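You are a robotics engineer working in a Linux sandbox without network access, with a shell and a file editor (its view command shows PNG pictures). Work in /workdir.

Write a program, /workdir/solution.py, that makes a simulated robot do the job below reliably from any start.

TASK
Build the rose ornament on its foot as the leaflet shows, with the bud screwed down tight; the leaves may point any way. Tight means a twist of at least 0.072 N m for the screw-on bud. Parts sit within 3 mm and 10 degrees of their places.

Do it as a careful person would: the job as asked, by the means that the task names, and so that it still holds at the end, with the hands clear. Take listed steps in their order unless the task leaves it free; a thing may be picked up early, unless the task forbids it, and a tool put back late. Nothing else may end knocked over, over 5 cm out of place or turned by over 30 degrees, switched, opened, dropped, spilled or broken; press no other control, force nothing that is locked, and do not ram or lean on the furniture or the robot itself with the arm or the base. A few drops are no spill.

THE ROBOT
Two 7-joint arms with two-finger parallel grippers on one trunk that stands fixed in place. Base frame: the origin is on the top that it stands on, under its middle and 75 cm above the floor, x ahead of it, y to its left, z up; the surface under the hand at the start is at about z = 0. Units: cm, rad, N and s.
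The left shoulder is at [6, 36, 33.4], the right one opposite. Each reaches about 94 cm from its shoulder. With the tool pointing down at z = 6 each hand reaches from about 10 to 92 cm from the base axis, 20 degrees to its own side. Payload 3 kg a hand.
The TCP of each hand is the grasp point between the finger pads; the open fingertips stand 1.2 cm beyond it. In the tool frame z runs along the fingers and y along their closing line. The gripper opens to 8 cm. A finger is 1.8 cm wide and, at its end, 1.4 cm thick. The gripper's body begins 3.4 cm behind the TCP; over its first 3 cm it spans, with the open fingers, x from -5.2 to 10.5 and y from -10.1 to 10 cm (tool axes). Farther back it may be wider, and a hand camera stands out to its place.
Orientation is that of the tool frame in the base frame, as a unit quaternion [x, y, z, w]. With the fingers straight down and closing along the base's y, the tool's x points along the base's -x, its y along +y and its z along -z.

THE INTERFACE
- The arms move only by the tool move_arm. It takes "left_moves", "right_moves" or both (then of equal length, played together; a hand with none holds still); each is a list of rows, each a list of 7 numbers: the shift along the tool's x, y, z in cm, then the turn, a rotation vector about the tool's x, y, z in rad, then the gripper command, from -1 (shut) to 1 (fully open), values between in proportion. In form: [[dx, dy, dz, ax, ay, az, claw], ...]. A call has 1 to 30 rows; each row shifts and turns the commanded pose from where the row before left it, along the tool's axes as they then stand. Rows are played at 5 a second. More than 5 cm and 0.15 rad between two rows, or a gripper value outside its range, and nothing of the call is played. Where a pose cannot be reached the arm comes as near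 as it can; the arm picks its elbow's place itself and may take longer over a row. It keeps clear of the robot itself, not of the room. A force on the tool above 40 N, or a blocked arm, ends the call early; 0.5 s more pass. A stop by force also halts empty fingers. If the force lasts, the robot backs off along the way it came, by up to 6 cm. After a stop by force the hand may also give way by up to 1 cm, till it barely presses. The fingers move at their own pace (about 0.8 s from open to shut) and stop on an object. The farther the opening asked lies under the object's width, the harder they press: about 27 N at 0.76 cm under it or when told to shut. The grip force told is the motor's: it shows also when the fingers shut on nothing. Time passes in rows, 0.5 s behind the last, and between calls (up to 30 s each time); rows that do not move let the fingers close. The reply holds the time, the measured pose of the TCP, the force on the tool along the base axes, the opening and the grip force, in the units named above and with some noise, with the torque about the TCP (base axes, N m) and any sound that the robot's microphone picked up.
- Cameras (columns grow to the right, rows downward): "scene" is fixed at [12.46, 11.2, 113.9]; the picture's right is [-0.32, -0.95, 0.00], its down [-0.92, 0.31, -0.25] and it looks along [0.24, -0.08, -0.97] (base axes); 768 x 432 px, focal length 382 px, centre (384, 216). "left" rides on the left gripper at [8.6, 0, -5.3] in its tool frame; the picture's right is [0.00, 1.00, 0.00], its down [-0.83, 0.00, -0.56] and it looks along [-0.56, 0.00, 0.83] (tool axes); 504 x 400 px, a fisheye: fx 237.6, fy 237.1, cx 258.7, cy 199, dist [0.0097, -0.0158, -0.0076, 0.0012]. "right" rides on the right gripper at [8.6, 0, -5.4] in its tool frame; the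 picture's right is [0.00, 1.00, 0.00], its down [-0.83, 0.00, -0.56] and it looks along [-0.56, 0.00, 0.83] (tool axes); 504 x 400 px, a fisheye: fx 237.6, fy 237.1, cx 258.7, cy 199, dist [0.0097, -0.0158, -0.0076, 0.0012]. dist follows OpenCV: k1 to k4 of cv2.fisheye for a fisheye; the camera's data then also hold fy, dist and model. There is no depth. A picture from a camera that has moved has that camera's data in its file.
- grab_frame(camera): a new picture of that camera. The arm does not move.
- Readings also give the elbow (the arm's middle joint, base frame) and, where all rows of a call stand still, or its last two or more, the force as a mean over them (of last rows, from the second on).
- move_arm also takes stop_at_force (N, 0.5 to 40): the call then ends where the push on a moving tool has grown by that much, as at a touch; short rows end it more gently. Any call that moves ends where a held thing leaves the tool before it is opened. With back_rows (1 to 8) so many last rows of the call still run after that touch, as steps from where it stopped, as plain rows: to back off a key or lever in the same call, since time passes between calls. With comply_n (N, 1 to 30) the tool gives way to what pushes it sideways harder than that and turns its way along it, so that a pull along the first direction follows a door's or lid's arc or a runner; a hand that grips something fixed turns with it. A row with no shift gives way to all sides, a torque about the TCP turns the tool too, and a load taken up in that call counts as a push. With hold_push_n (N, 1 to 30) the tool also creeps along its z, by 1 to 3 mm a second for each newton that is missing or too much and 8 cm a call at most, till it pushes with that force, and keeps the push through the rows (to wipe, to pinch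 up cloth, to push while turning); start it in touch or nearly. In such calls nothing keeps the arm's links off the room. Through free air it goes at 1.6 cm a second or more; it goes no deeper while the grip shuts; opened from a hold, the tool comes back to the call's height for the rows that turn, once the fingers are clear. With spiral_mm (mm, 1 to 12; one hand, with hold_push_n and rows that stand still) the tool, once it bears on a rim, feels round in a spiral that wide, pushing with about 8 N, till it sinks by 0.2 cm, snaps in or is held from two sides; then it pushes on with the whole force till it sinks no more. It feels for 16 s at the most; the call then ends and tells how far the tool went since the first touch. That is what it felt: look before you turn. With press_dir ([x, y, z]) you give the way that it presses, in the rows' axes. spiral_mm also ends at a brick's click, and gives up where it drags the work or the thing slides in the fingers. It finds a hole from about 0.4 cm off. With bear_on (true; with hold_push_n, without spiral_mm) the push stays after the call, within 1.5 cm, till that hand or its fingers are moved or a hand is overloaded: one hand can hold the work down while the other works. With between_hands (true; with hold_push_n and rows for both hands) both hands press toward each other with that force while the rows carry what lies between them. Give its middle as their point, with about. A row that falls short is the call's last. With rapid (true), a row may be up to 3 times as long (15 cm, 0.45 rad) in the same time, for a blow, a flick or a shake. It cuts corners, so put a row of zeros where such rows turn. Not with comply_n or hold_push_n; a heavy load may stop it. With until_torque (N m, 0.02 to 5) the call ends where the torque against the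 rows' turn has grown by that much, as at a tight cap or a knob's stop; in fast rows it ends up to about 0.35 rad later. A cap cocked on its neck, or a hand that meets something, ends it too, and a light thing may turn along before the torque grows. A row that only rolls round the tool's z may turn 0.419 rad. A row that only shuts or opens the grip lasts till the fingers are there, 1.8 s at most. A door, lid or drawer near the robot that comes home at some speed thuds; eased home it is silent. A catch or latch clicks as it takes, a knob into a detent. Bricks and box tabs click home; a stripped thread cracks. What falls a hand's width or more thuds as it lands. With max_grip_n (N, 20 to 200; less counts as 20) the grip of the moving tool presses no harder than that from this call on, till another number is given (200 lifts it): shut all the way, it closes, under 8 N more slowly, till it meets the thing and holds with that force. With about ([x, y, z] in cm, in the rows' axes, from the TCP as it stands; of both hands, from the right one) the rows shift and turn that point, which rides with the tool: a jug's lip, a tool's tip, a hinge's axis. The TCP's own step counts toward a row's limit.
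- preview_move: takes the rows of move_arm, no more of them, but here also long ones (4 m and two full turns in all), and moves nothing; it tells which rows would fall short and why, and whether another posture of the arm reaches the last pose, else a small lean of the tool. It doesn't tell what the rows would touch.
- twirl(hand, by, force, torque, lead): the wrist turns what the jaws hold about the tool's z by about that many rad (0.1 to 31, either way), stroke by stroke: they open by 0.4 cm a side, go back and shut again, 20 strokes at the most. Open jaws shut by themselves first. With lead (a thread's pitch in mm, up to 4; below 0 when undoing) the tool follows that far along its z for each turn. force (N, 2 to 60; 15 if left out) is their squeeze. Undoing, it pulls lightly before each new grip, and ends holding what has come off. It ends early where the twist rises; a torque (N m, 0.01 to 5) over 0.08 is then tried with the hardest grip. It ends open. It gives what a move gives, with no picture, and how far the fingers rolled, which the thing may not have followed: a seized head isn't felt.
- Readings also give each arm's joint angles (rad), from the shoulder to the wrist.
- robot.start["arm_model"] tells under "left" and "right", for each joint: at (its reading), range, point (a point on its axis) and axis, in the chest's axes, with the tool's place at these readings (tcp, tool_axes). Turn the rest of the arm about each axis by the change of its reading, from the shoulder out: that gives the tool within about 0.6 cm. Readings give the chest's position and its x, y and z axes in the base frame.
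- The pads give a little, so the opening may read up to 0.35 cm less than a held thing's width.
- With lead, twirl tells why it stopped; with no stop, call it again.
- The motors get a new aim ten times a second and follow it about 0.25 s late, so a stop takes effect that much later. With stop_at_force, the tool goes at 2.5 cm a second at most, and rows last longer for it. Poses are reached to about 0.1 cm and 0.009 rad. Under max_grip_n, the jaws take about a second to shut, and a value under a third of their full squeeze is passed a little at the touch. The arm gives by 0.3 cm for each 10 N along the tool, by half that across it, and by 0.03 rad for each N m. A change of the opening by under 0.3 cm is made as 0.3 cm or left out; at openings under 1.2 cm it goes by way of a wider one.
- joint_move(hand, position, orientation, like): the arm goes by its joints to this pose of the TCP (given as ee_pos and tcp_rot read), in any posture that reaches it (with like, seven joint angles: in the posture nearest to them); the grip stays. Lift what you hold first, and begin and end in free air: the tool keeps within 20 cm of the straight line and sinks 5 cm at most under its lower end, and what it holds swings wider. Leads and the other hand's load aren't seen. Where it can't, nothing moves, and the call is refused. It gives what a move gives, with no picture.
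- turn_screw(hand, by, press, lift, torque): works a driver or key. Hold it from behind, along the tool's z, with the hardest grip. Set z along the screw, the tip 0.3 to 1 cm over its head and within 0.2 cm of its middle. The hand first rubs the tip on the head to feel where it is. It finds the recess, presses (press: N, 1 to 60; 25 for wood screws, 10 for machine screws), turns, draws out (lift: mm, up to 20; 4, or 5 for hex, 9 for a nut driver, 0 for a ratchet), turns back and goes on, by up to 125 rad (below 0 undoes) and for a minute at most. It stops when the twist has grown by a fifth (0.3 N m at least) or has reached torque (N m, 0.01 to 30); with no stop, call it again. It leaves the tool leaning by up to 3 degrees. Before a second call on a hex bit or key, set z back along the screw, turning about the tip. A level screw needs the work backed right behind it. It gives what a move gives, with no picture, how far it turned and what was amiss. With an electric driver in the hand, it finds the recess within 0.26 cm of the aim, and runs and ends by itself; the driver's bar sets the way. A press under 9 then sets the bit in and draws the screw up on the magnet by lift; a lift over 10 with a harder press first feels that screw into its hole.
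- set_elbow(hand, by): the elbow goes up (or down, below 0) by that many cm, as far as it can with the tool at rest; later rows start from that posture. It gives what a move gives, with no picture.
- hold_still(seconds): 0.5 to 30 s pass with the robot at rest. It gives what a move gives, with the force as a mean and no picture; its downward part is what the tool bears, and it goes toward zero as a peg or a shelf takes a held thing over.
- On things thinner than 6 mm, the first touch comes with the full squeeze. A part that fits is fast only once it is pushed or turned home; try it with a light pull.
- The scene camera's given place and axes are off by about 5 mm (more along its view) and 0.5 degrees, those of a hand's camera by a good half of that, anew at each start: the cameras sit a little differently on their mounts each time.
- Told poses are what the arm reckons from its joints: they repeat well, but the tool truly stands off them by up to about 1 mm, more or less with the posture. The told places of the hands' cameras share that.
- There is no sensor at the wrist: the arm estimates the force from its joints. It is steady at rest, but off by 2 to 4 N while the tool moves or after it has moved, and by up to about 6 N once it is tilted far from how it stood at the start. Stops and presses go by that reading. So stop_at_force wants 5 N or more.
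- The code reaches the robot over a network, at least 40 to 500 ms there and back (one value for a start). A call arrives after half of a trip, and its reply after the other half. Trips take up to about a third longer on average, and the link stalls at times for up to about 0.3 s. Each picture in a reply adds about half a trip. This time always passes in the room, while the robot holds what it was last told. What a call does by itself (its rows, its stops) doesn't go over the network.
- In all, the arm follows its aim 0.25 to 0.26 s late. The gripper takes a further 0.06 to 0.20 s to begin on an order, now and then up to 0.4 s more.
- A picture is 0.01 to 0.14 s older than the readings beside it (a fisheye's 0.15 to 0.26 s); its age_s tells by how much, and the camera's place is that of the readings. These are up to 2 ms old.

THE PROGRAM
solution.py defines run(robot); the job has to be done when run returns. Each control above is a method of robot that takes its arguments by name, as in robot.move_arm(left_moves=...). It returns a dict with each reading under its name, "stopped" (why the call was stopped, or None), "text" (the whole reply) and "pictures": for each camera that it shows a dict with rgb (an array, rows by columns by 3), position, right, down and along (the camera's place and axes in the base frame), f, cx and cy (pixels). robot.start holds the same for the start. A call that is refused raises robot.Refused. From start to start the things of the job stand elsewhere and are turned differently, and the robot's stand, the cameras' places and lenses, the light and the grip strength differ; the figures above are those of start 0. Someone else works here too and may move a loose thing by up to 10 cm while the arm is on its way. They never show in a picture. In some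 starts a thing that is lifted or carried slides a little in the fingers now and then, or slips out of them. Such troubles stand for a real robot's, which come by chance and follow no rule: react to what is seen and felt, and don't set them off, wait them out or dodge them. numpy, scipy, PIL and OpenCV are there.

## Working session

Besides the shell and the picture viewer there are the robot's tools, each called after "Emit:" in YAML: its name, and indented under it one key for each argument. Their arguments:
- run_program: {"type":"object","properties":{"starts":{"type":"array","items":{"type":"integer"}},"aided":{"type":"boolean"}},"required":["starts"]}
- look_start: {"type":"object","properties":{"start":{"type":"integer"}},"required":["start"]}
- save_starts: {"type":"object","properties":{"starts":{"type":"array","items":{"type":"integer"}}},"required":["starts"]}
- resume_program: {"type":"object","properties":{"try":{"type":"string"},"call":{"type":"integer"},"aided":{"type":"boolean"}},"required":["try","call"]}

Start 0 reads:
clock: 0.0
left_ee_pos: [48.48, -1.45, 35.75]
left_tcp_rot: [0.0, 1.0, 0.0, 0.0]
left_wrist_force: [0.0, 0.0, 0.0]
left_moment: [0.0, 0.0, 0.0]
left_grip_width: 7.99
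left_gripper_force: 0.1
left_joint angles: [0.648, 0.038, 0.077, 1.955, -0.003, 1.148, 0.724]
left_elbow: [13.09, 29.79, 64.71]
right_ee_pos: [45.24, -42.91, 36.13]
right_tcp_rot: [0.0, 1.0, 0.0, 0.0]
right_wrist_force: [0.0, 0.0, 0.0]
right_moment: [0.0, 0.0, 0.0]
right_grip_width: 7.99
right_gripper_force: 0.1
right_joint angles: [-0.182, -0.482, 0.007, 2.48, 0.003, 1.143, -0.178]
right_elbow: [-1.2, -34.6, 65.22]
chest position: [0.01, 0.02, 33.39]
chest axes: [[1.0, 0.0, 0.0], [0.0, 1.0, 0.0], [0.0, 0.0, 1.0]]
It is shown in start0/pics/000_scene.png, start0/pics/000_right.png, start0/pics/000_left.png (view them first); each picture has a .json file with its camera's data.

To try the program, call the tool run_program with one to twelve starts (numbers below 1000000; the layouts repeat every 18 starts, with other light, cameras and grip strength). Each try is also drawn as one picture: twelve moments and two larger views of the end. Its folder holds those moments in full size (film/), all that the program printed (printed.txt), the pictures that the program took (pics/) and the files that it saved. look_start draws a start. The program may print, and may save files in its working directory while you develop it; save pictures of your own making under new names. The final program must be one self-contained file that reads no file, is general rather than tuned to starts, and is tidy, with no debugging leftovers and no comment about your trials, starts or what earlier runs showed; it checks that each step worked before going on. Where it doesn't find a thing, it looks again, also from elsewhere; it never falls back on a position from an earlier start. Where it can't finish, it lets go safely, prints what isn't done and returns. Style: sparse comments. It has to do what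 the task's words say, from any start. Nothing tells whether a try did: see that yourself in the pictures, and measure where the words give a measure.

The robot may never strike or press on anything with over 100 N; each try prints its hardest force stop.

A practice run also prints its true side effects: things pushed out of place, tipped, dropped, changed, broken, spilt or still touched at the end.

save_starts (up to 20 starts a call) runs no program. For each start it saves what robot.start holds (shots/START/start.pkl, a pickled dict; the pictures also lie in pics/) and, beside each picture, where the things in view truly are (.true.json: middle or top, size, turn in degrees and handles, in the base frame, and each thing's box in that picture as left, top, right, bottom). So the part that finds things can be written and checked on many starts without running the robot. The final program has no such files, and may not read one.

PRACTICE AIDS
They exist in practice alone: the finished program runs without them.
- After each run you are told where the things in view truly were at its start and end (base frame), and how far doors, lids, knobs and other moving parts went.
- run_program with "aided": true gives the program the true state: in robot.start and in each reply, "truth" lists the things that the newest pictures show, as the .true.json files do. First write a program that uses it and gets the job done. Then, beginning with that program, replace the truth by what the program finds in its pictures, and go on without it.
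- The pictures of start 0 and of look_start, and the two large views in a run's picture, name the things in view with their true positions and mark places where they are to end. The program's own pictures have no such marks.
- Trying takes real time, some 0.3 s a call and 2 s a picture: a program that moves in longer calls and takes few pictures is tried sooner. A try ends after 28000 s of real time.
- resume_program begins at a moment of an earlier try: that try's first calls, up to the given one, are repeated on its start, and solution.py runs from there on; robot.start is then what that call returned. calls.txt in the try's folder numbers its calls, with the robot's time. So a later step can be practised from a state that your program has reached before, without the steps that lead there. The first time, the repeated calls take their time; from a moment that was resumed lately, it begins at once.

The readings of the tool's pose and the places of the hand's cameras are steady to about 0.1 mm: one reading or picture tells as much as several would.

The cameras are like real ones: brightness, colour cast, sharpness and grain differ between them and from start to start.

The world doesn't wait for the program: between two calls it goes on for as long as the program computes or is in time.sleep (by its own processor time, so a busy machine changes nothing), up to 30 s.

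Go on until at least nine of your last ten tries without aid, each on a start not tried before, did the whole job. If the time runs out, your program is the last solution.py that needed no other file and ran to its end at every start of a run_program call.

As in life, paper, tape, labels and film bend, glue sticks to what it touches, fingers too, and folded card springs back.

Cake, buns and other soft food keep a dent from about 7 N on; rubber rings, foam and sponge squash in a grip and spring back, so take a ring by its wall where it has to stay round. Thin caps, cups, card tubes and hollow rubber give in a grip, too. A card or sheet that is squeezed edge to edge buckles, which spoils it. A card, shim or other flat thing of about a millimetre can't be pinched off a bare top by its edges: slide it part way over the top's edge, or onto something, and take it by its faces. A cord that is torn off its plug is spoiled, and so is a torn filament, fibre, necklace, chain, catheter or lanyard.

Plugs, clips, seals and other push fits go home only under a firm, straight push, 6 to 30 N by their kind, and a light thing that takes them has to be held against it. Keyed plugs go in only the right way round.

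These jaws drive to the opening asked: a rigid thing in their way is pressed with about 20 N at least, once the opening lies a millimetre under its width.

```bash
cd /workdir; ls -laR . | head -50; cat start0/pics/*.json; nproc; free -g; python3 -c "import cv2,numpy,scipy,sys;print(cv2.__version__,numpy.__version__,scipy.__version__,sys.version)"
```

```text
.:
total 16
drwxr-xr-x  4 agent agent 4096 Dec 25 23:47 .
drwxr-xr-x 22 root  root  4096 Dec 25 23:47 ..
drwxr-xr-x  2 agent agent 4096 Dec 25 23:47 pics
drwxr-xr-x  3 agent agent 4096 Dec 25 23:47 start0

./pics:
total 8
drwxr-xr-x 2 agent agent 4096 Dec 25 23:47 .
drwxr-xr-x 4 agent agent 4096 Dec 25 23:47 ..

./start0:
total 12
drwxr-xr-x 3 agent agent 4096 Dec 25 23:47 .
drwxr-xr-x 4 agent agent 4096 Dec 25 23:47 ..
drwxr-xr-x 2 agent agent 4096 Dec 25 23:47 pics

./start0/pics:
total 1148
drwxr-xr-x 2 agent agent   4096 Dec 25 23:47 .
drwxr-xr-x 3 agent agent   4096 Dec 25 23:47 ..
-rw-r--r-- 1 agent agent    269 Jan  1  1970 000_left.json
-rw-r--r-- 1 agent agent 314968 Jan  1  1970 000_left.png
-rw-r--r-- 1 agent agent    269 Jan  1  1970 000_right.json
-rw-r--r-- 1 agent agent 300255 Jan  1  1970 000_right.png
-rw-r--r-- 1 agent agent    193 Jan  1  1970 000_scene.json
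-rw-r--r-- 1 agent agent 532514 Jan  1  1970 000_scene.png
{"position": [39.88, -1.4, 41.07], "right": [0.0016, 1.0, -0.0004], "down": [0.8268, -0.001, 0.5624], "along": [0.5624, -0.0012, -0.8268], "f": 237.6, "cx": 258.7, "cy": 199.0, "fy": 237.1, "dist": [0.0097, -0.0158, -0.0076, 0.0012], "model": "fisheye", "age_s": 0.232}{"position": [36.56, -42.9, 41.61], "right": [0.0013, 1.0, -0.0001], "down": [0.827, -0.0011, 0.5622], "along": [0.5622, -0.0008, -0.827], "f": 237.6, "cx": 258.7, "cy": 199.0, "fy": 237.1, "dist": [0.0097, -0.0158, -0.0076, 0.0012], "model": "fisheye", "age_s": 0.231}{"position": [12.46, 11.2, 113.9], "right": [-0.324, -0.9461, 0.0], "down": [-0.9153, 0.3134, -0.2531], "along": [0.2394, -0.082, -0.9675], "f": 381.5, "cx": 384.0, "cy": 216.0, "age_s": 0.075}2
               total        used        free      shared  buff/cache   available
Mem:               3           0           3           0           0           3
Swap:              0           0           0
4.12.0 2.3.5 1.16.1 3.13.15 (main, Aug  5 2026, 12:25:43) [GCC 15.3.0]
```

View /workdir/start0/pics/000_scene.png

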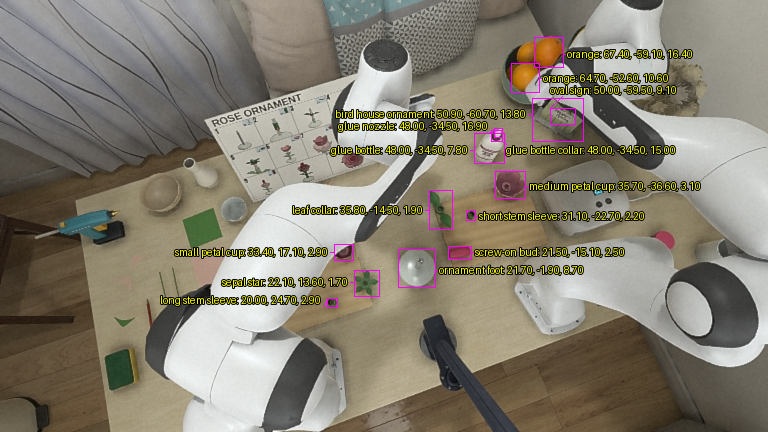

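View /workdir/start0/pics/000_right.png

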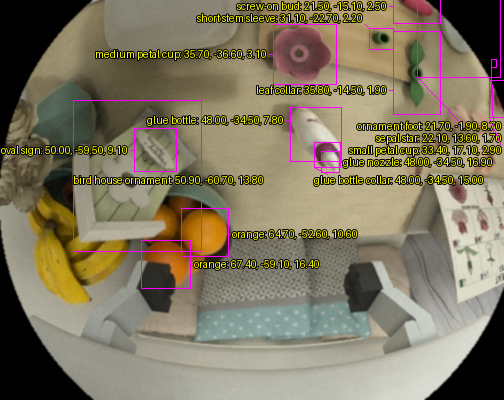

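View /workdir/start0/pics/000_left.png

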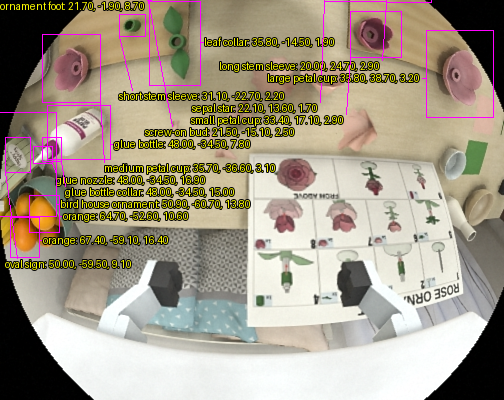

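Emit:
save_starts:
  starts: [0,1,2,3,4,5,6,7,8,9,10,11,12,13,14,15,16,17]

```text
shots/0: start.pkl, pics/000_scene.true.json, pics/000_right.true.json, pics/000_left.true.json
shots/1: start.pkl, pics/000_scene.true.json, pics/000_right.true.json, pics/000_left.true.json
shots/2: start.pkl, pics/000_scene.true.json, pics/000_right.true.json, pics/000_left.true.json
shots/3: start.pkl, pics/000_scene.true.json, pics/000_right.true.json, pics/000_left.true.json
shots/4: start.pkl, pics/000_scene.true.json, pics/000_right.true.json, pics/000_left.true.json
shots/5: start.pkl, pics/000_scene.true.json, pics/000_right.true.json, pics/000_left.true.json
shots/6: start.pkl, pics/000_scene.true.json, pics/000_right.true.json, pics/000_left.true.json
shots/7: start.pkl, pics/000_scene.true.json, pics/000_right.true.json, pics/000_left.true.json
shots/8: start.pkl, pics/000_scene.true.json, pics/000_right.true.json, pics/000_left.true.json
shots/9: start.pkl, pics/000_scene.true.json, pics/000_right.true.json, pics/000_left.true.json
shots/10: start.pkl, pics/000_scene.true.json, pics/000_right.true.json, pics/000_left.true.json
shots/11: start.pkl, pics/000_scene.true.json, pics/000_right.true.json, pics/000_left.true.json
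shots/12: start.pkl, pics/000_scene.true.json, pics/000_right.true.json, pics/000_left.true.json
shots/13: start.pkl, pics/000_scene.true.json, pics/000_right.true.json, pics/000_left.true.json
shots/14: start.pkl, pics/000_scene.true.json, pics/000_right.true.json, pics/000_left.true.json
shots/15: start.pkl, pics/000_scene.true.json, pics/000_right.true.json, pics/000_left.true.json
shots/16: start.pkl, pics/000_scene.true.json, pics/000_right.true.json, pics/000_left.true.json
shots/17: start.pkl, pics/000_scene.true.json, pics/000_right.true.json, pics/000_left.true.json
```

```bash
cd /workdir; ls shots/0 shots/0/pics; cat shots/0/pics/000_scene.true.json; python3 -c "
import pickle
d=pickle.load(open('shots/0/start.pkl','rb'))
for k,v in d.items():
    if k=='pictures':
        for c,p in v.items(): print(c,{a:(b if a!='rgb' else b.shape) for a,b in p.items()})
    else: print(k,v)
"
```

```text
shots/0:
pics
start.pkl

shots/0/pics:
000_left.json
000_left.png
000_left.true.json
000_right.json
000_right.png
000_right.true.json
000_scene.json
000_scene.png
000_scene.true.json
{"time_s": 0.0, "things": [{"name": "ornament foot", "centre": [21.7, -1.9, 8.7], "size": [11.2, 11.2, 17.5], "yaw": 71.0, "tilt": 0, "foot_top_z": [0.0, 17.5], "box": [398, 249, 435, 287]}, {"name": "long stem sleeve", "centre": [20.0, 24.7, 2.9], "size": [2.3, 2.2, 4.0], "yaw": -90.0, "tilt": 0, "foot_top_z": [0.9, 4.9], "box": [327, 298, 337, 307]}, {"name": "leaf collar", "centre": [35.8, -14.5, 1.9], "size": [13.6, 3.2, 2.0], "yaw": 8.0, "tilt": 0, "foot_top_z": [0.9, 2.9], "box": [429, 190, 452, 229]}, {"name": "short stem sleeve", "centre": [31.1, -22.7, 2.2], "size": [2.3, 2.2, 2.5], "yaw": -177.0, "tilt": 0, "foot_top_z": [0.9, 3.4], "box": [466, 210, 475, 220]}, {"name": "sepal star",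 "centre": [22.1, 13.6, 1.7], "size": [7.6, 7.3, 1.6], "yaw": -12.0, "tilt": 0, "foot_top_z": [0.9, 2.5], "box": [354, 270, 379, 296]}, {"name": "large petal cup", "centre": [35.8, 38.7, 3.2], "size": [11.6, 11.7, 4.6], "yaw": -127.0, "tilt": 0, "foot_top_z": [0.9, 5.5]}, {"name": "medium petal cup", "centre": [35.7, -36.6, 3.1], "size": [8.6, 8.7, 4.4], "yaw": -112.0, "tilt": 0, "foot_top_z": [0.9, 5.3], "box": [495, 171, 525, 198]}, {"name": "small petal cup", "centre": [33.4, 17.1, 2.9], "size": [5.8, 5.9, 4.1], "yaw": -123.0, "tilt": 0, "foot_top_z": [0.9, 5.0], "box": [334, 244, 353, 260]}, {"name": "screw-on bud", "centre": [21.5, -15.1, 2.5], "size": [3.2, 3.2, 6.2], "yaw": 1.0, "tilt": 89, "foot_top_z": [0.6, 4.3], "box": [448, 246, 471, 259]}, {"name": "glue nozzle", "centre": [48.0, -34.5, 16.9], "moves": "turns", "axis": [0.0, 0.0, 1.0], "pivot": [48.0, -34.5, 15.8], "now": 120.0, "shut_open": [0.0, 120.0], "box": [494, 128, 502, 137]}, {"name": "glue bottle collar", "centre": [48.0, -34.5, 15.0], "size": [2.9, 2.8, 1.6], "yaw": -128.0, "tilt": 0, "foot_top_z": [14.2, 15.8], "box": [491, 130, 502, 141]}, {"name": "bird house ornament", "centre": [50.9, -60.7, 13.8], "size": [15.3, 5.0, 27.6], "yaw": -144.0, "tilt": 0, "foot_top_z": [0.0, 27.7], "box": [532, 98, 583, 141]}, {"name": "glue bottle", "centre": [48.0, -34.5, 7.8], "size": [6.1, 4.1, 15.5], "yaw": -128.0, "tilt": 0, "foot_top_z": [0.0, 15.5], "box": [474, 133, 504, 163]}, {"name": "oval sign", "centre": [50.0, -59.5, 9.1], "size": [8.6, 0.3, 6.5], "yaw": -144.0, "tilt": 0, "foot_top_z": [5.8, 12.3], "box": [550, 108, 575, 124]}, {"name": "orange", "centre": [64.7, -52.6, 10.6], "size": [8.3, 8.3, 8.3], "yaw": -41.0, "tilt": 97, "foot_top_z": [4.5, 16.6], "box": [511, 63, 539, 92]}, {"name": "orange",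 "centre": [67.4, -59.1, 16.4], "size": [8.2, 8.2, 8.2], "yaw": -90.0, "tilt": 15, "foot_top_z": [11.2, 21.6], "box": [534, 37, 563, 67]}]}stopped None
text clock: 0.0
left_ee_pos: [48.48, -1.45, 35.75]
left_tcp_rot: [0.0, 1.0, 0.0, 0.0]
left_wrist_force: [0.0, 0.0, 0.0]
left_moment: [0.0, 0.0, 0.0]
left_grip_width: 7.99
left_gripper_force: 0.1
left_joint angles: [0.648, 0.038, 0.077, 1.955, -0.003, 1.148, 0.724]
left_elbow: [13.09, 29.79, 64.71]
right_ee_pos: [45.24, -42.91, 36.13]
right_tcp_rot: [0.0, 1.0, 0.0, 0.0]
right_wrist_force: [0.0, 0.0, 0.0]
right_moment: [0.0, 0.0, 0.0]
right_grip_width: 7.99
right_gripper_force: 0.1
right_joint angles: [-0.182, -0.482, 0.007, 2.48, 0.003, 1.143, -0.178]
right_elbow: [-1.2, -34.6, 65.22]
chest position: [0.01, 0.02, 33.39]
chest axes: [[1.0, 0.0, 0.0], [0.0, 1.0, 0.0], [0.0, 0.0, 1.0]]
clock 0.0
left_ee_pos [48.48, -1.45, 35.75]
left_tcp_rot [0.0, 1.0, 0.0, 0.0]
left_wrist_force [0.0, 0.0, 0.0]
left_moment [0.0, 0.0, 0.0]
left_grip_width 7.99
left_gripper_force 0.1
left_joint angles [0.648, 0.038, 0.077, 1.955, -0.003, 1.148, 0.724]
left_elbow [13.09, 29.79, 64.71]
right_ee_pos [45.24, -42.91, 36.13]
right_tcp_rot [0.0, 1.0, 0.0, 0.0]
right_wrist_force [0.0, 0.0, 0.0]
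right_moment [0.0, 0.0, 0.0]
right_grip_width 7.99
right_gripper_force 0.1
right_joint angles [-0.182, -0.482, 0.007, 2.48, 0.003, 1.143, -0.178]
right_elbow [-1.2, -34.6, 65.22]
chest position [0.01, 0.02, 33.39]
chest axes [[1.0, 0.0, 0.0], [0.0, 1.0, 0.0], [0.0, 0.0, 1.0]]
scene {'position': array([ 12.46,  11.2 , 113.9 ]), 'right': array([-0.324 , -0.9461,  0.    ]), 'down': array([-0.9153,  0.3134, -0.2531]), 'along': array([ 0.2394, -0.082 , -0.9675]), 'f': 381.5, 'cx': 384.0, 'cy': 216.0, 'age_s': 0.075, 'rgb': (432, 768, 3)}
right {'position': array([ 36.56, -42.9 ,  41.61]), 'right': array([ 1.3e-03,  1.0e+00, -1.0e-04]), 'down': array([ 0.827 , -0.0011,  0.5622]), 'along': array([ 5.622e-01, -8.000e-04, -8.270e-01]), 'f': 237.6, 'cx': 258.7, 'cy': 199.0, 'fy': 237.1, 'dist': array([ 0.0097, -0.0158, -0.0076,  0.0012]), 'model': 'fisheye', 'age_s': 0.231, 'rgb': (400, 504, 3)}
left {'position': array([39.88, -1.4 , 41.07]), 'right': array([ 1.6e-03,  1.0e+00, -4.0e-04]), 'down': array([ 0.8268, -0.001 ,  0.5624]), 'along': array([ 0.5624, -0.0012, -0.8268]), 'f': 237.6, 'cx': 258.7, 'cy': 199.0, 'fy': 237.1, 'dist': array([ 0.0097, -0.0158, -0.0076,  0.0012]), 'model': 'fisheye', 'age_s': 0.232, 'rgb': (400, 504, 3)}
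arm_model {'left': {'at': [0.64682, 0.03752, 0.07679, 1.95564, -0.00332, 1.14825, 0.72449], 'range': [[-2.86234, 2.86234], [-1.72788, 1.72788], [-2.86234, 2.86234], [0.10472, 3.03687], [-2.86234, 2.86234], [-0.57596, 3.12414], [-3.64774, 2.07694]], 'point': [[6.0, 36.0, 0.0], [6.0, 36.0, 0.0], [6.95, 35.28, 31.58], [13.13, 29.83, 31.27], [41.9, 4.38, 23.06], [41.9, 4.38, 23.06], [48.49, -1.45, 12.36]], 'axis': [[0.0, 0.0, -1.0], [0.6027, 0.798, 0.0], [-0.03, 0.0227, -0.9993], [0.662, 0.7495, -0.0029], [-0.6828, 0.6048, 0.4099], [0.663, 0.7486, 0.0001], [-0.0002, 0.0, 1.0]], 'slides': [False, False, False, False, False, False, False], 'tcp': [48.49, -1.46, 2.36], 'tool_axes': [[-1.0, 0.0004, -0.0002], [0.0004, 1.0, 0.0], [0.0002, 0.0, -1.0]]}, 'right': {'at': [-0.18239, -0.48154, 0.00716, 2.47941, 0.00384, 1.14389, -0.17733], 'range': [[-2.86234, 2.86234], [-1.72788, 1.72788], [-2.86234, 2.86234], [0.10472, 3.03687], [-2.86234, 2.86234], [-0.57596, 3.12414], [-3.64774, 2.07694]], 'point': [[6.0, -36.0, 0.0], [6.0, -36.0, 0.0], [-8.39, -33.35, 28.01], [-1.19, -34.62, 31.83], [36.58, -41.36, 23.43], [36.58, -41.36, 23.43], [45.24, -42.91, 12.72]], 'axis': [[0.0, 0.0, 1.0], [0.1813, 0.9834, 0.0], [-0.4554, 0.084, 0.8863], [0.1751, 0.9845, -0.0033], [0.8958, -0.1607, -0.4144], [0.1766, 0.9843, 0.0001], [-0.0004, 0.0002, -1.0]], 'slides': [False, False, False, False, False, False, False], 'tcp': [45.23, -42.91, 2.72], 'tool_axes': [[-1.0, 0.0003, 0.0004], [0.0003, 1.0, 0.0002], [-0.0004, 0.0002, -1.0]]}}
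```

```bash
cd /workdir; cat > truth.py <<'E'
import json,glob
NAMES=['ornament foot','long stem sleeve','leaf collar','short stem sleeve','sepal star','large petal cup','medium petal cup','small petal cup','screw-on bud']
def truth(s):
    out={}
    for f in sorted(glob.glob(f'/workdir/shots/{s}/pics/*.true.json')):
        for t in json.load(open(f))['things']:
            out.setdefault(t['name'],t)
    return out
if __name__=='__main__':
    import pickle
    for s in range(18):
        T=truth(s)
        d=pickle.load(open(f'shots/{s}/start.pkl','rb'))
        print('==',s,d['left_ee_pos'],d['right_ee_pos'],d['chest position'],d['scene']['position'])
        for n,t in T.items():
            print('  ',n,t['centre'],t.get('size'),t.get('yaw'),t.get('tilt'),t.get('foot_top_z'))
E
python3 truth.py > truths.txt; head -150 truths.txt
python3 -c "
from PIL import Image
import pickle
W=Image.new('RGB',(768*2,432*3))
for i in range(6):
    d=pickle.load(open(f'shots/{i}/start.pkl','rb'))
    W.paste(Image.fromarray(d['scene']['rgb']),((i%2)*768,(i//2)*432))
W.save('m0.png')
"
```

```text
Traceback (most recent call last):
  File "/workdir/truth.py", line 14, in <module>
    print('==',s,d['left_ee_pos'],d['right_ee_pos'],d['chest position'],d['scene']['position'])
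                                                                        ~^^^^^^^^^
KeyError: 'scene'
Traceback (most recent call last):
  File "<string>", line 7, in <module>
    W.paste(Image.fromarray(d['scene']['rgb']),((i%2)*768,(i//2)*432))
                            ~^^^^^^^^^
KeyError: 'scene'
```

View /workdir/m0.png

```text
The path /workdir/m0.png does not exist. Please provide a valid path.
```

```bash
cd /workdir; sed -i "s/d\['scene'\]/d['pictures']['scene']/" truth.py
python3 truth.py > truths.txt; head -130 truths.txt
python3 -c "
from PIL import Image
import pickle
for k in range(3):
  W=Image.new('RGB',(768*2,432*3))
  for i in range(6):
    d=pickle.load(open(f'shots/{i+6*k}/start.pkl','rb'))
    W.paste(Image.fromarray(d['pictures']['scene']['rgb']),((i%2)*768,(i//2)*432))
  W.save(f'm{k}.png')
"
```

```text
== 0 [48.48, -1.45, 35.75] [45.24, -42.91, 36.13] [0.01, 0.02, 33.39] [ 12.46  11.2  113.9 ]
   ornament foot [21.7, -1.9, 8.7] [11.2, 11.2, 17.5] 71.0 0 [0.0, 17.5]
   long stem sleeve [20.0, 24.7, 2.9] [2.3, 2.2, 4.0] -90.0 0 [0.9, 4.9]
   leaf collar [35.8, -14.5, 1.9] [13.6, 3.2, 2.0] 8.0 0 [0.9, 2.9]
   short stem sleeve [31.1, -22.7, 2.2] [2.3, 2.2, 2.5] -177.0 0 [0.9, 3.4]
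   sepal star [22.1, 13.6, 1.7] [7.6, 7.3, 1.6] -12.0 0 [0.9, 2.5]
   large petal cup [35.8, 38.7, 3.2] [11.6, 11.7, 4.6] -127.0 0 [0.9, 5.5]
   medium petal cup [35.7, -36.6, 3.1] [8.6, 8.7, 4.4] -112.0 0 [0.9, 5.3]
   small petal cup [33.4, 17.1, 2.9] [5.8, 5.9, 4.1] -123.0 0 [0.9, 5.0]
   screw-on bud [21.5, -15.1, 2.5] [3.2, 3.2, 6.2] 1.0 89 [0.6, 4.3]
   glue nozzle [48.0, -34.5, 16.9] None None None None
   glue bottle collar [48.0, -34.5, 15.0] [2.9, 2.8, 1.6] -128.0 0 [14.2, 15.8]
   bird house ornament [50.9, -60.7, 13.8] [15.3, 5.0, 27.6] -144.0 0 [0.0, 27.7]
   glue bottle [48.0, -34.5, 7.8] [6.1, 4.1, 15.5] -128.0 0 [0.0, 15.5]
   oval sign [50.0, -59.5, 9.1] [8.6, 0.3, 6.5] -144.0 0 [5.8, 12.3]
   orange [64.7, -52.6, 10.6] [8.3, 8.3, 8.3] -41.0 97 [4.5, 16.6]
== 1 [59.04, -2.42, 30.28] [35.07, -47.93, 26.38] [-0.0, -0.0, 33.41] [14.89 82.92 53.59]
   ornament foot [23.7, -1.8, 8.7] [11.2, 11.2, 17.5] -3.0 0 [0.0, 17.5]
   long stem sleeve [19.1, 26.2, 2.9] [2.3, 2.2, 4.0] -174.0 0 [0.9, 4.9]
   leaf collar [21.0, -31.9, 1.9] [13.6, 3.2, 2.0] -81.0 0 [0.9, 2.9]
   short stem sleeve [18.9, -43.3, 2.2] [2.3, 2.2, 2.5] -10.0 0 [0.9, 3.4]
   sepal star [21.1, 13.6, 1.7] [7.6, 7.3, 1.6] -59.0 0 [0.9, 2.5]
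   large petal cup [30.9, 34.0, 3.2] [11.6, 11.7, 4.6] -125.0 0 [0.9, 5.5]
   medium petal cup [35.5, -36.1, 3.1] [8.6, 8.7, 4.4] 170.0 0 [0.9, 5.3]
   small petal cup [33.4, 12.5, 2.9] [5.8, 5.9, 4.1] 130.0 0 [0.9, 5.0]
   screw-on bud [27.3, -16.6, 2.5] [3.2, 3.2, 6.2] -75.0 89 [0.2, 4.8]
   glue nozzle [48.0, -34.5, 16.9] None None None None
   glue bottle collar [48.0, -34.5, 15.0] [2.9, 2.8, 1.6] -128.0 0 [14.2, 15.8]
   thirty second key [20.7, -55.9, 9.9] None None None None
   nail lamp [24.9, -56.4, 5.0] [21.0, 19.7, 9.9] -90.0 0 [0.0, 9.9]
   sixty second key [20.7, -58.9, 9.9] None None None None
   bird house ornament [50.9, -60.7, 13.8] [15.3, 5.0, 27.6] -144.0 0 [0.0, 27.7]
   oval sign [50.0, -59.5, 9.1] [8.6, 0.3, 6.5] -144.0 0 [5.8, 12.3]
== 2 [51.56, 2.34, 30.75] [49.73, -44.49, 30.06] [-0.02, -0.0, 33.38] [  5.35 -89.03  50.2 ]
   ornament foot [21.6, 0.0, 8.7] [11.2, 11.2, 17.5] -44.0 0 [0.0, 17.5]
   long stem sleeve [23.8, 32.7, 2.9] [2.3, 2.2, 4.0] 138.0 0 [0.9, 4.9]
   leaf collar [25.6, -20.4, 1.9] [13.6, 3.2, 2.0] 2.0 0 [0.9, 2.9]
   short stem sleeve [25.1, -29.6, 2.2] [2.3, 2.2, 2.5] -90.0 0 [0.9, 3.4]
   sepal star [19.8, 15.6, 1.7] [7.6, 7.3, 1.6] 131.0 0 [0.9, 2.5]
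   large petal cup [35.2, 37.0, 3.2] [11.6, 11.7, 4.6] -22.0 0 [0.9, 5.5]
   medium petal cup [35.4, -37.4, 3.1] [8.6, 8.7, 4.4] -163.0 0 [0.9, 5.3]
   small petal cup [38.3, 20.7, 2.4] [5.8, 5.9, 4.1] -105.0 24 [-0.8, 5.7]
   screw-on bud [27.2, -12.5, 2.0] [3.2, 3.2, 6.2] 42.0 107 [-0.6, 4.6]
   glue nozzle [48.0, -34.5, 16.9] None None None None
   glue bottle collar [48.0, -34.5, 15.0] [2.9, 2.8, 1.6] -128.0 0 [14.2, 15.8]
   bird house ornament [50.9, -60.7, 13.8] [15.3, 5.0, 27.6] -144.0 0 [0.0, 27.7]
   glue bottle [48.0, -34.5, 7.8] [6.1, 4.1, 15.5] -128.0 0 [0.0, 15.5]
   orange [64.6, -52.6, 10.6] [8.3, 8.3, 8.3] -41.0 97 [4.5, 16.6]
   oval sign [50.0, -59.5, 9.1] [8.6, 0.3, 6.5] -144.0 0 [5.8, 12.3]
== 3 [57.88, 5.56, 33.97] [42.9, -39.6, 29.59] [-0.01, 0.0, 33.39] [16.52 89.29 47.86]
   ornament foot [21.9, 1.0, 8.7] [11.2, 11.2, 17.5] -95.0 0 [0.0, 17.5]
   long stem sleeve [35.6, 28.8, 2.9] [2.3, 2.2, 4.0] 136.0 0 [0.9, 4.9]
   leaf collar [36.4, -11.0, 1.4] [13.6, 3.2, 2.0] 20.0 79 [-0.3, 3.2]
   short stem sleeve [27.4, -29.4, 2.2] [2.3, 2.2, 2.5] -84.0 0 [0.9, 3.4]
   sepal star [22.5, 18.9, 1.7] [7.6, 7.3, 1.6] -80.0 0 [0.9, 2.5]
   large petal cup [25.5, 39.5, 3.2] [11.6, 11.7, 4.6] 7.0 0 [0.9, 5.5]
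   medium petal cup [38.6, -29.1, 2.6] [8.6, 8.7, 4.4] 86.0 18 [-1.0, 6.2]
   small petal cup [31.9, 17.8, 2.9] [5.8, 5.9, 4.1] 67.0 0 [0.9, 5.0]
   screw-on bud [19.0, -27.6, 2.5] [3.2, 3.2, 6.2] -14.0 89 [0.4, 4.6]
   glue nozzle [48.0, -34.5, 16.9] None None None None
   glue bottle collar [48.0, -34.5, 15.0] [2.9, 2.8, 1.6] -128.0 0 [14.2, 15.8]
   glue bottle [48.0, -34.5, 7.8] [6.1, 4.1, 15.5] -128.0 0 [0.0, 15.5]
   bird house ornament [50.9, -60.7, 13.8] [15.3, 5.0, 27.6] -144.0 0 [0.0, 27.7]
   leaflet [66.8, 18.0, 13.3] [42.0, 19.3, 26.5] -90.0 0 [0.0, 26.5]
   oval sign [50.0, -59.5, 9.1] [8.6, 0.3, 6.5] -144.0 0 [5.8, 12.3]
   orange [64.7, -52.6, 10.6] [8.3, 8.3, 8.3] -41.0 97 [4.5, 16.6]
== 4 [55.62, 6.05, 34.49] [56.38, -35.55, 33.91] [-0.01, -0.01, 33.4] [-9.75e+00 -8.00e-02  8.88e+01]
   ornament foot [29.3, 1.2, 8.7] [11.2, 11.2, 17.5] -164.0 0 [0.0, 17.5]
   long stem sleeve [24.0, 40.9, 2.9] [2.3, 2.2, 4.0] 23.0 0 [0.9, 4.9]
   leaf collar [21.9, -16.0, 1.9] [13.6, 3.2, 2.0] 110.0 0 [0.9, 2.9]
   short stem sleeve [39.1, -23.8, 1.1] [2.3, 2.2, 2.5] 81.0 90 [-0.5, 2.7]
   sepal star [22.4, 19.2, 1.7] [7.6, 7.3, 1.6] -85.0 0 [0.9, 2.5]
   large petal cup [34.8, 38.4, 3.2] [11.6, 11.7, 4.6] -154.0 0 [0.9, 5.5]
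   medium petal cup [31.2, -31.8, 3.1] [8.6, 8.7, 4.4] -162.0 0 [0.9, 5.3]
   small petal cup [35.5, 19.4, 2.9] [5.8, 5.9, 4.1] 116.0 0 [0.9, 5.0]
   screw-on bud [34.1, -14.3, 2.5] [3.2, 3.2, 6.2] 114.0 89 [0.8, 4.2]
   glue nozzle [48.0, -34.5, 16.9] None None None None
   glue bottle collar [48.0, -34.5, 15.0] [2.9, 2.8, 1.6] -128.0 0 [14.2, 15.8]
   glue bottle [48.0, -34.5, 7.8] [6.1, 4.1, 15.5] -128.0 0 [0.0, 15.5]
   orange [64.7, -52.6, 10.6] [8.3, 8.3, 8.3] -41.0 97 [4.5, 16.6]
   leaflet [66.8, 18.0, 13.3] [42.0, 19.3, 26.5] -90.0 0 [0.0, 26.5]
   bird house ornament [50.9, -60.7, 13.8] [15.3, 5.0, 27.6] -144.0 0 [0.0, 27.7]
== 5 [55.62, 6.38, 27.35] [49.26, -43.84, 29.91] [-0.0, -0.01, 33.4] [-54.46 101.82  46.72]
   ornament foot [25.4, -0.6, 8.7] [11.2, 11.2, 17.5] 10.0 0 [0.0, 17.5]
   long stem sleeve [18.1, 38.9, 2.9] [2.3, 2.2, 4.0] -67.0 0 [0.9, 4.9]
   leaf collar [18.0, -22.2, 1.9] [13.6, 3.2, 2.0] 8.0 0 [0.9, 2.9]
   short stem sleeve [21.4, -33.1, 2.2] [2.3, 2.2, 2.5] 31.0 0 [0.9, 3.4]
   sepal star [35.5, 22.8, 1.7] [7.6, 7.3, 1.6] 108.0 0 [0.9, 2.5]
   large petal cup [32.9, 37.7, 3.2] [11.6, 11.7, 4.6] -71.0 0 [0.9, 5.5]
   medium petal cup [34.9, -33.2, 3.1] [8.6, 8.7, 4.4] -147.0 0 [0.9, 5.3]
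   small petal cup [35.1, 11.9, 2.4] [5.8, 5.9, 4.1] 101.0 23 [-0.8, 5.6]
   screw-on bud [32.3, -10.4, 1.6] [3.2, 3.2, 6.2] 126.0 89 [-0.7, 3.9]
   glue nozzle [48.0, -34.5, 16.9] None None None None
   glue bottle collar [48.0, -34.5, 15.0] [2.9, 2.8, 1.6] -128.0 0 [14.2, 15.8]
   leaflet [66.8, 18.0, 13.3] [42.0, 19.3, 26.5] -90.0 0 [0.0, 26.5]
   bird house ornament [50.9, -60.7, 13.8] [15.3, 5.0, 27.6] -144.0 0 [0.0, 27.7]
   glue bottle [48.0, -34.5, 7.8] [6.1, 4.1, 15.5] -128.0 0 [0.0, 15.5]
   orange [64.7, -52.6, 10.6] [8.3, 8.3, 8.3] -41.0 97 [4.5, 16.6]
   oval sign [50.0, -59.5, 9.1] [8.6, 0.3, 6.5] -144.0 0 [5.8, 12.3]
== 6 [58.31, -1.32, 32.83] [47.08, -50.04, 28.65] [-0.01, -0.02, 33.41] [ -4.44 -10.07 113.8 ]
   ornament foot [22.9, -4.5, 8.7] [11.2, 11.2, 17.5] 70.0 0 [0.0, 17.5]
   long stem sleeve [23.5, 25.3, 2.9] [2.3, 2.2, 4.0] 69.0 0 [0.9, 4.9]
   leaf collar [20.9, -27.9, 1.9] [13.6, 3.2, 2.0] 111.0 0 [0.9, 2.9]
   short stem sleeve [36.0, -16.9, 2.2] [2.3, 2.2, 2.5] -137.0 0 [0.9, 3.4]
   sepal star [18.8, 15.1, 1.7] [7.6, 7.3, 1.6] -42.0 0 [0.9, 2.5]
   large petal cup [22.5, 42.0, 3.2] [11.6, 11.7, 4.6] -46.0 0 [0.9, 5.5]
   medium petal cup [38.7, -36.5, 2.6] [8.6, 8.7, 4.4] -21.0 16 [-1.0, 6.2]
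   small petal cup [30.0, 13.4, 2.9] [5.8, 5.9, 4.1] 70.0 0 [0.9, 5.0]
   screw-on bud [30.8, -25.7, 2.5] [3.2, 3.2, 6.2] 106.0 89 [0.8, 4.1]
   glue nozzle [48.0, -34.5, 16.9] None None None None
   bird house ornament [50.9, -60.7, 13.8] [15.3, 5.0, 27.6] -144.0 0 [0.0, 27.7]
   glue bottle collar [48.0, -34.5, 15.0] [2.9, 2.8, 1.6] -128.0 0 [14.2, 15.8]
   oval sign [50.0, -59.5, 9.1] [8.6, 0.3, 6.5] -144.0 0 [5.8, 12.3]
   orange [64.6, -52.6, 10.6] [8.3, 8.3, 8.3] -41.0 97 [4.5, 16.6]
   glue bottle [48.0, -34.5, 7.8] [6.1, 4.1, 15.5] -128.0 0 [0.0, 15.5]
== 7 [68.31, 2.36, 26.82] [49.98, -45.92, 27.79] [0.01, 0.01, 33.4] [ -0.33  -4.35 107.81]
   ornament foot [29.2, -0.4, 8.7] [11.2, 11.2, 17.5] -89.0 0 [0.0, 17.5]
   long stem sleeve [19.1, 36.6, 2.9] [2.3, 2.2, 4.0] 30.0 0 [0.9, 4.9]
   leaf collar [21.9, -13.9, 1.9] [13.6, 3.2, 2.0] -51.0 0 [0.9, 2.9]
   short stem sleeve [39.7, -28.2, 1.1] [2.3, 2.2, 2.5] -85.0 90 [0.0, 2.2]
   sepal star [24.4, 15.3, 1.7] [7.6, 7.3, 1.6] 7.0 0 [0.9, 2.5]
   large petal cup [35.0, 36.9, 3.2] [11.6, 11.7, 4.6] -170.0 0 [0.9, 5.5]
   medium petal cup [24.1, -37.9, 3.1] [8.6, 8.7, 4.4] -17.0 0 [0.9, 5.3]
   small petal cup [21.4, 28.3, 2.9] [5.8, 5.9, 4.1] 150.0 0 [0.9, 5.0]
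   screw-on bud [45.9, -11.5, 1.6] [3.2, 3.2, 6.2] -167.0 89 [-0.4, 3.6]
   glue nozzle [48.0, -34.5, 16.9] None None None None
   glue bottle collar [48.0, -34.5, 15.0] [2.9, 2.8, 1.6] -128.0 0 [14.2, 15.8]
   bird house ornament [50.9, -60.7, 13.8] [15.3, 5.0, 27.6] -144.0 0 [0.0, 27.7]
   orange [64.7, -52.6, 10.6] [8.3, 8.3, 8.3] -41.0 97 [4.5, 16.6]
   oval sign [50.0, -59.5, 9.1] [8.6, 0.3, 6.5] -144.0 0 [5.8, 12.3]
```

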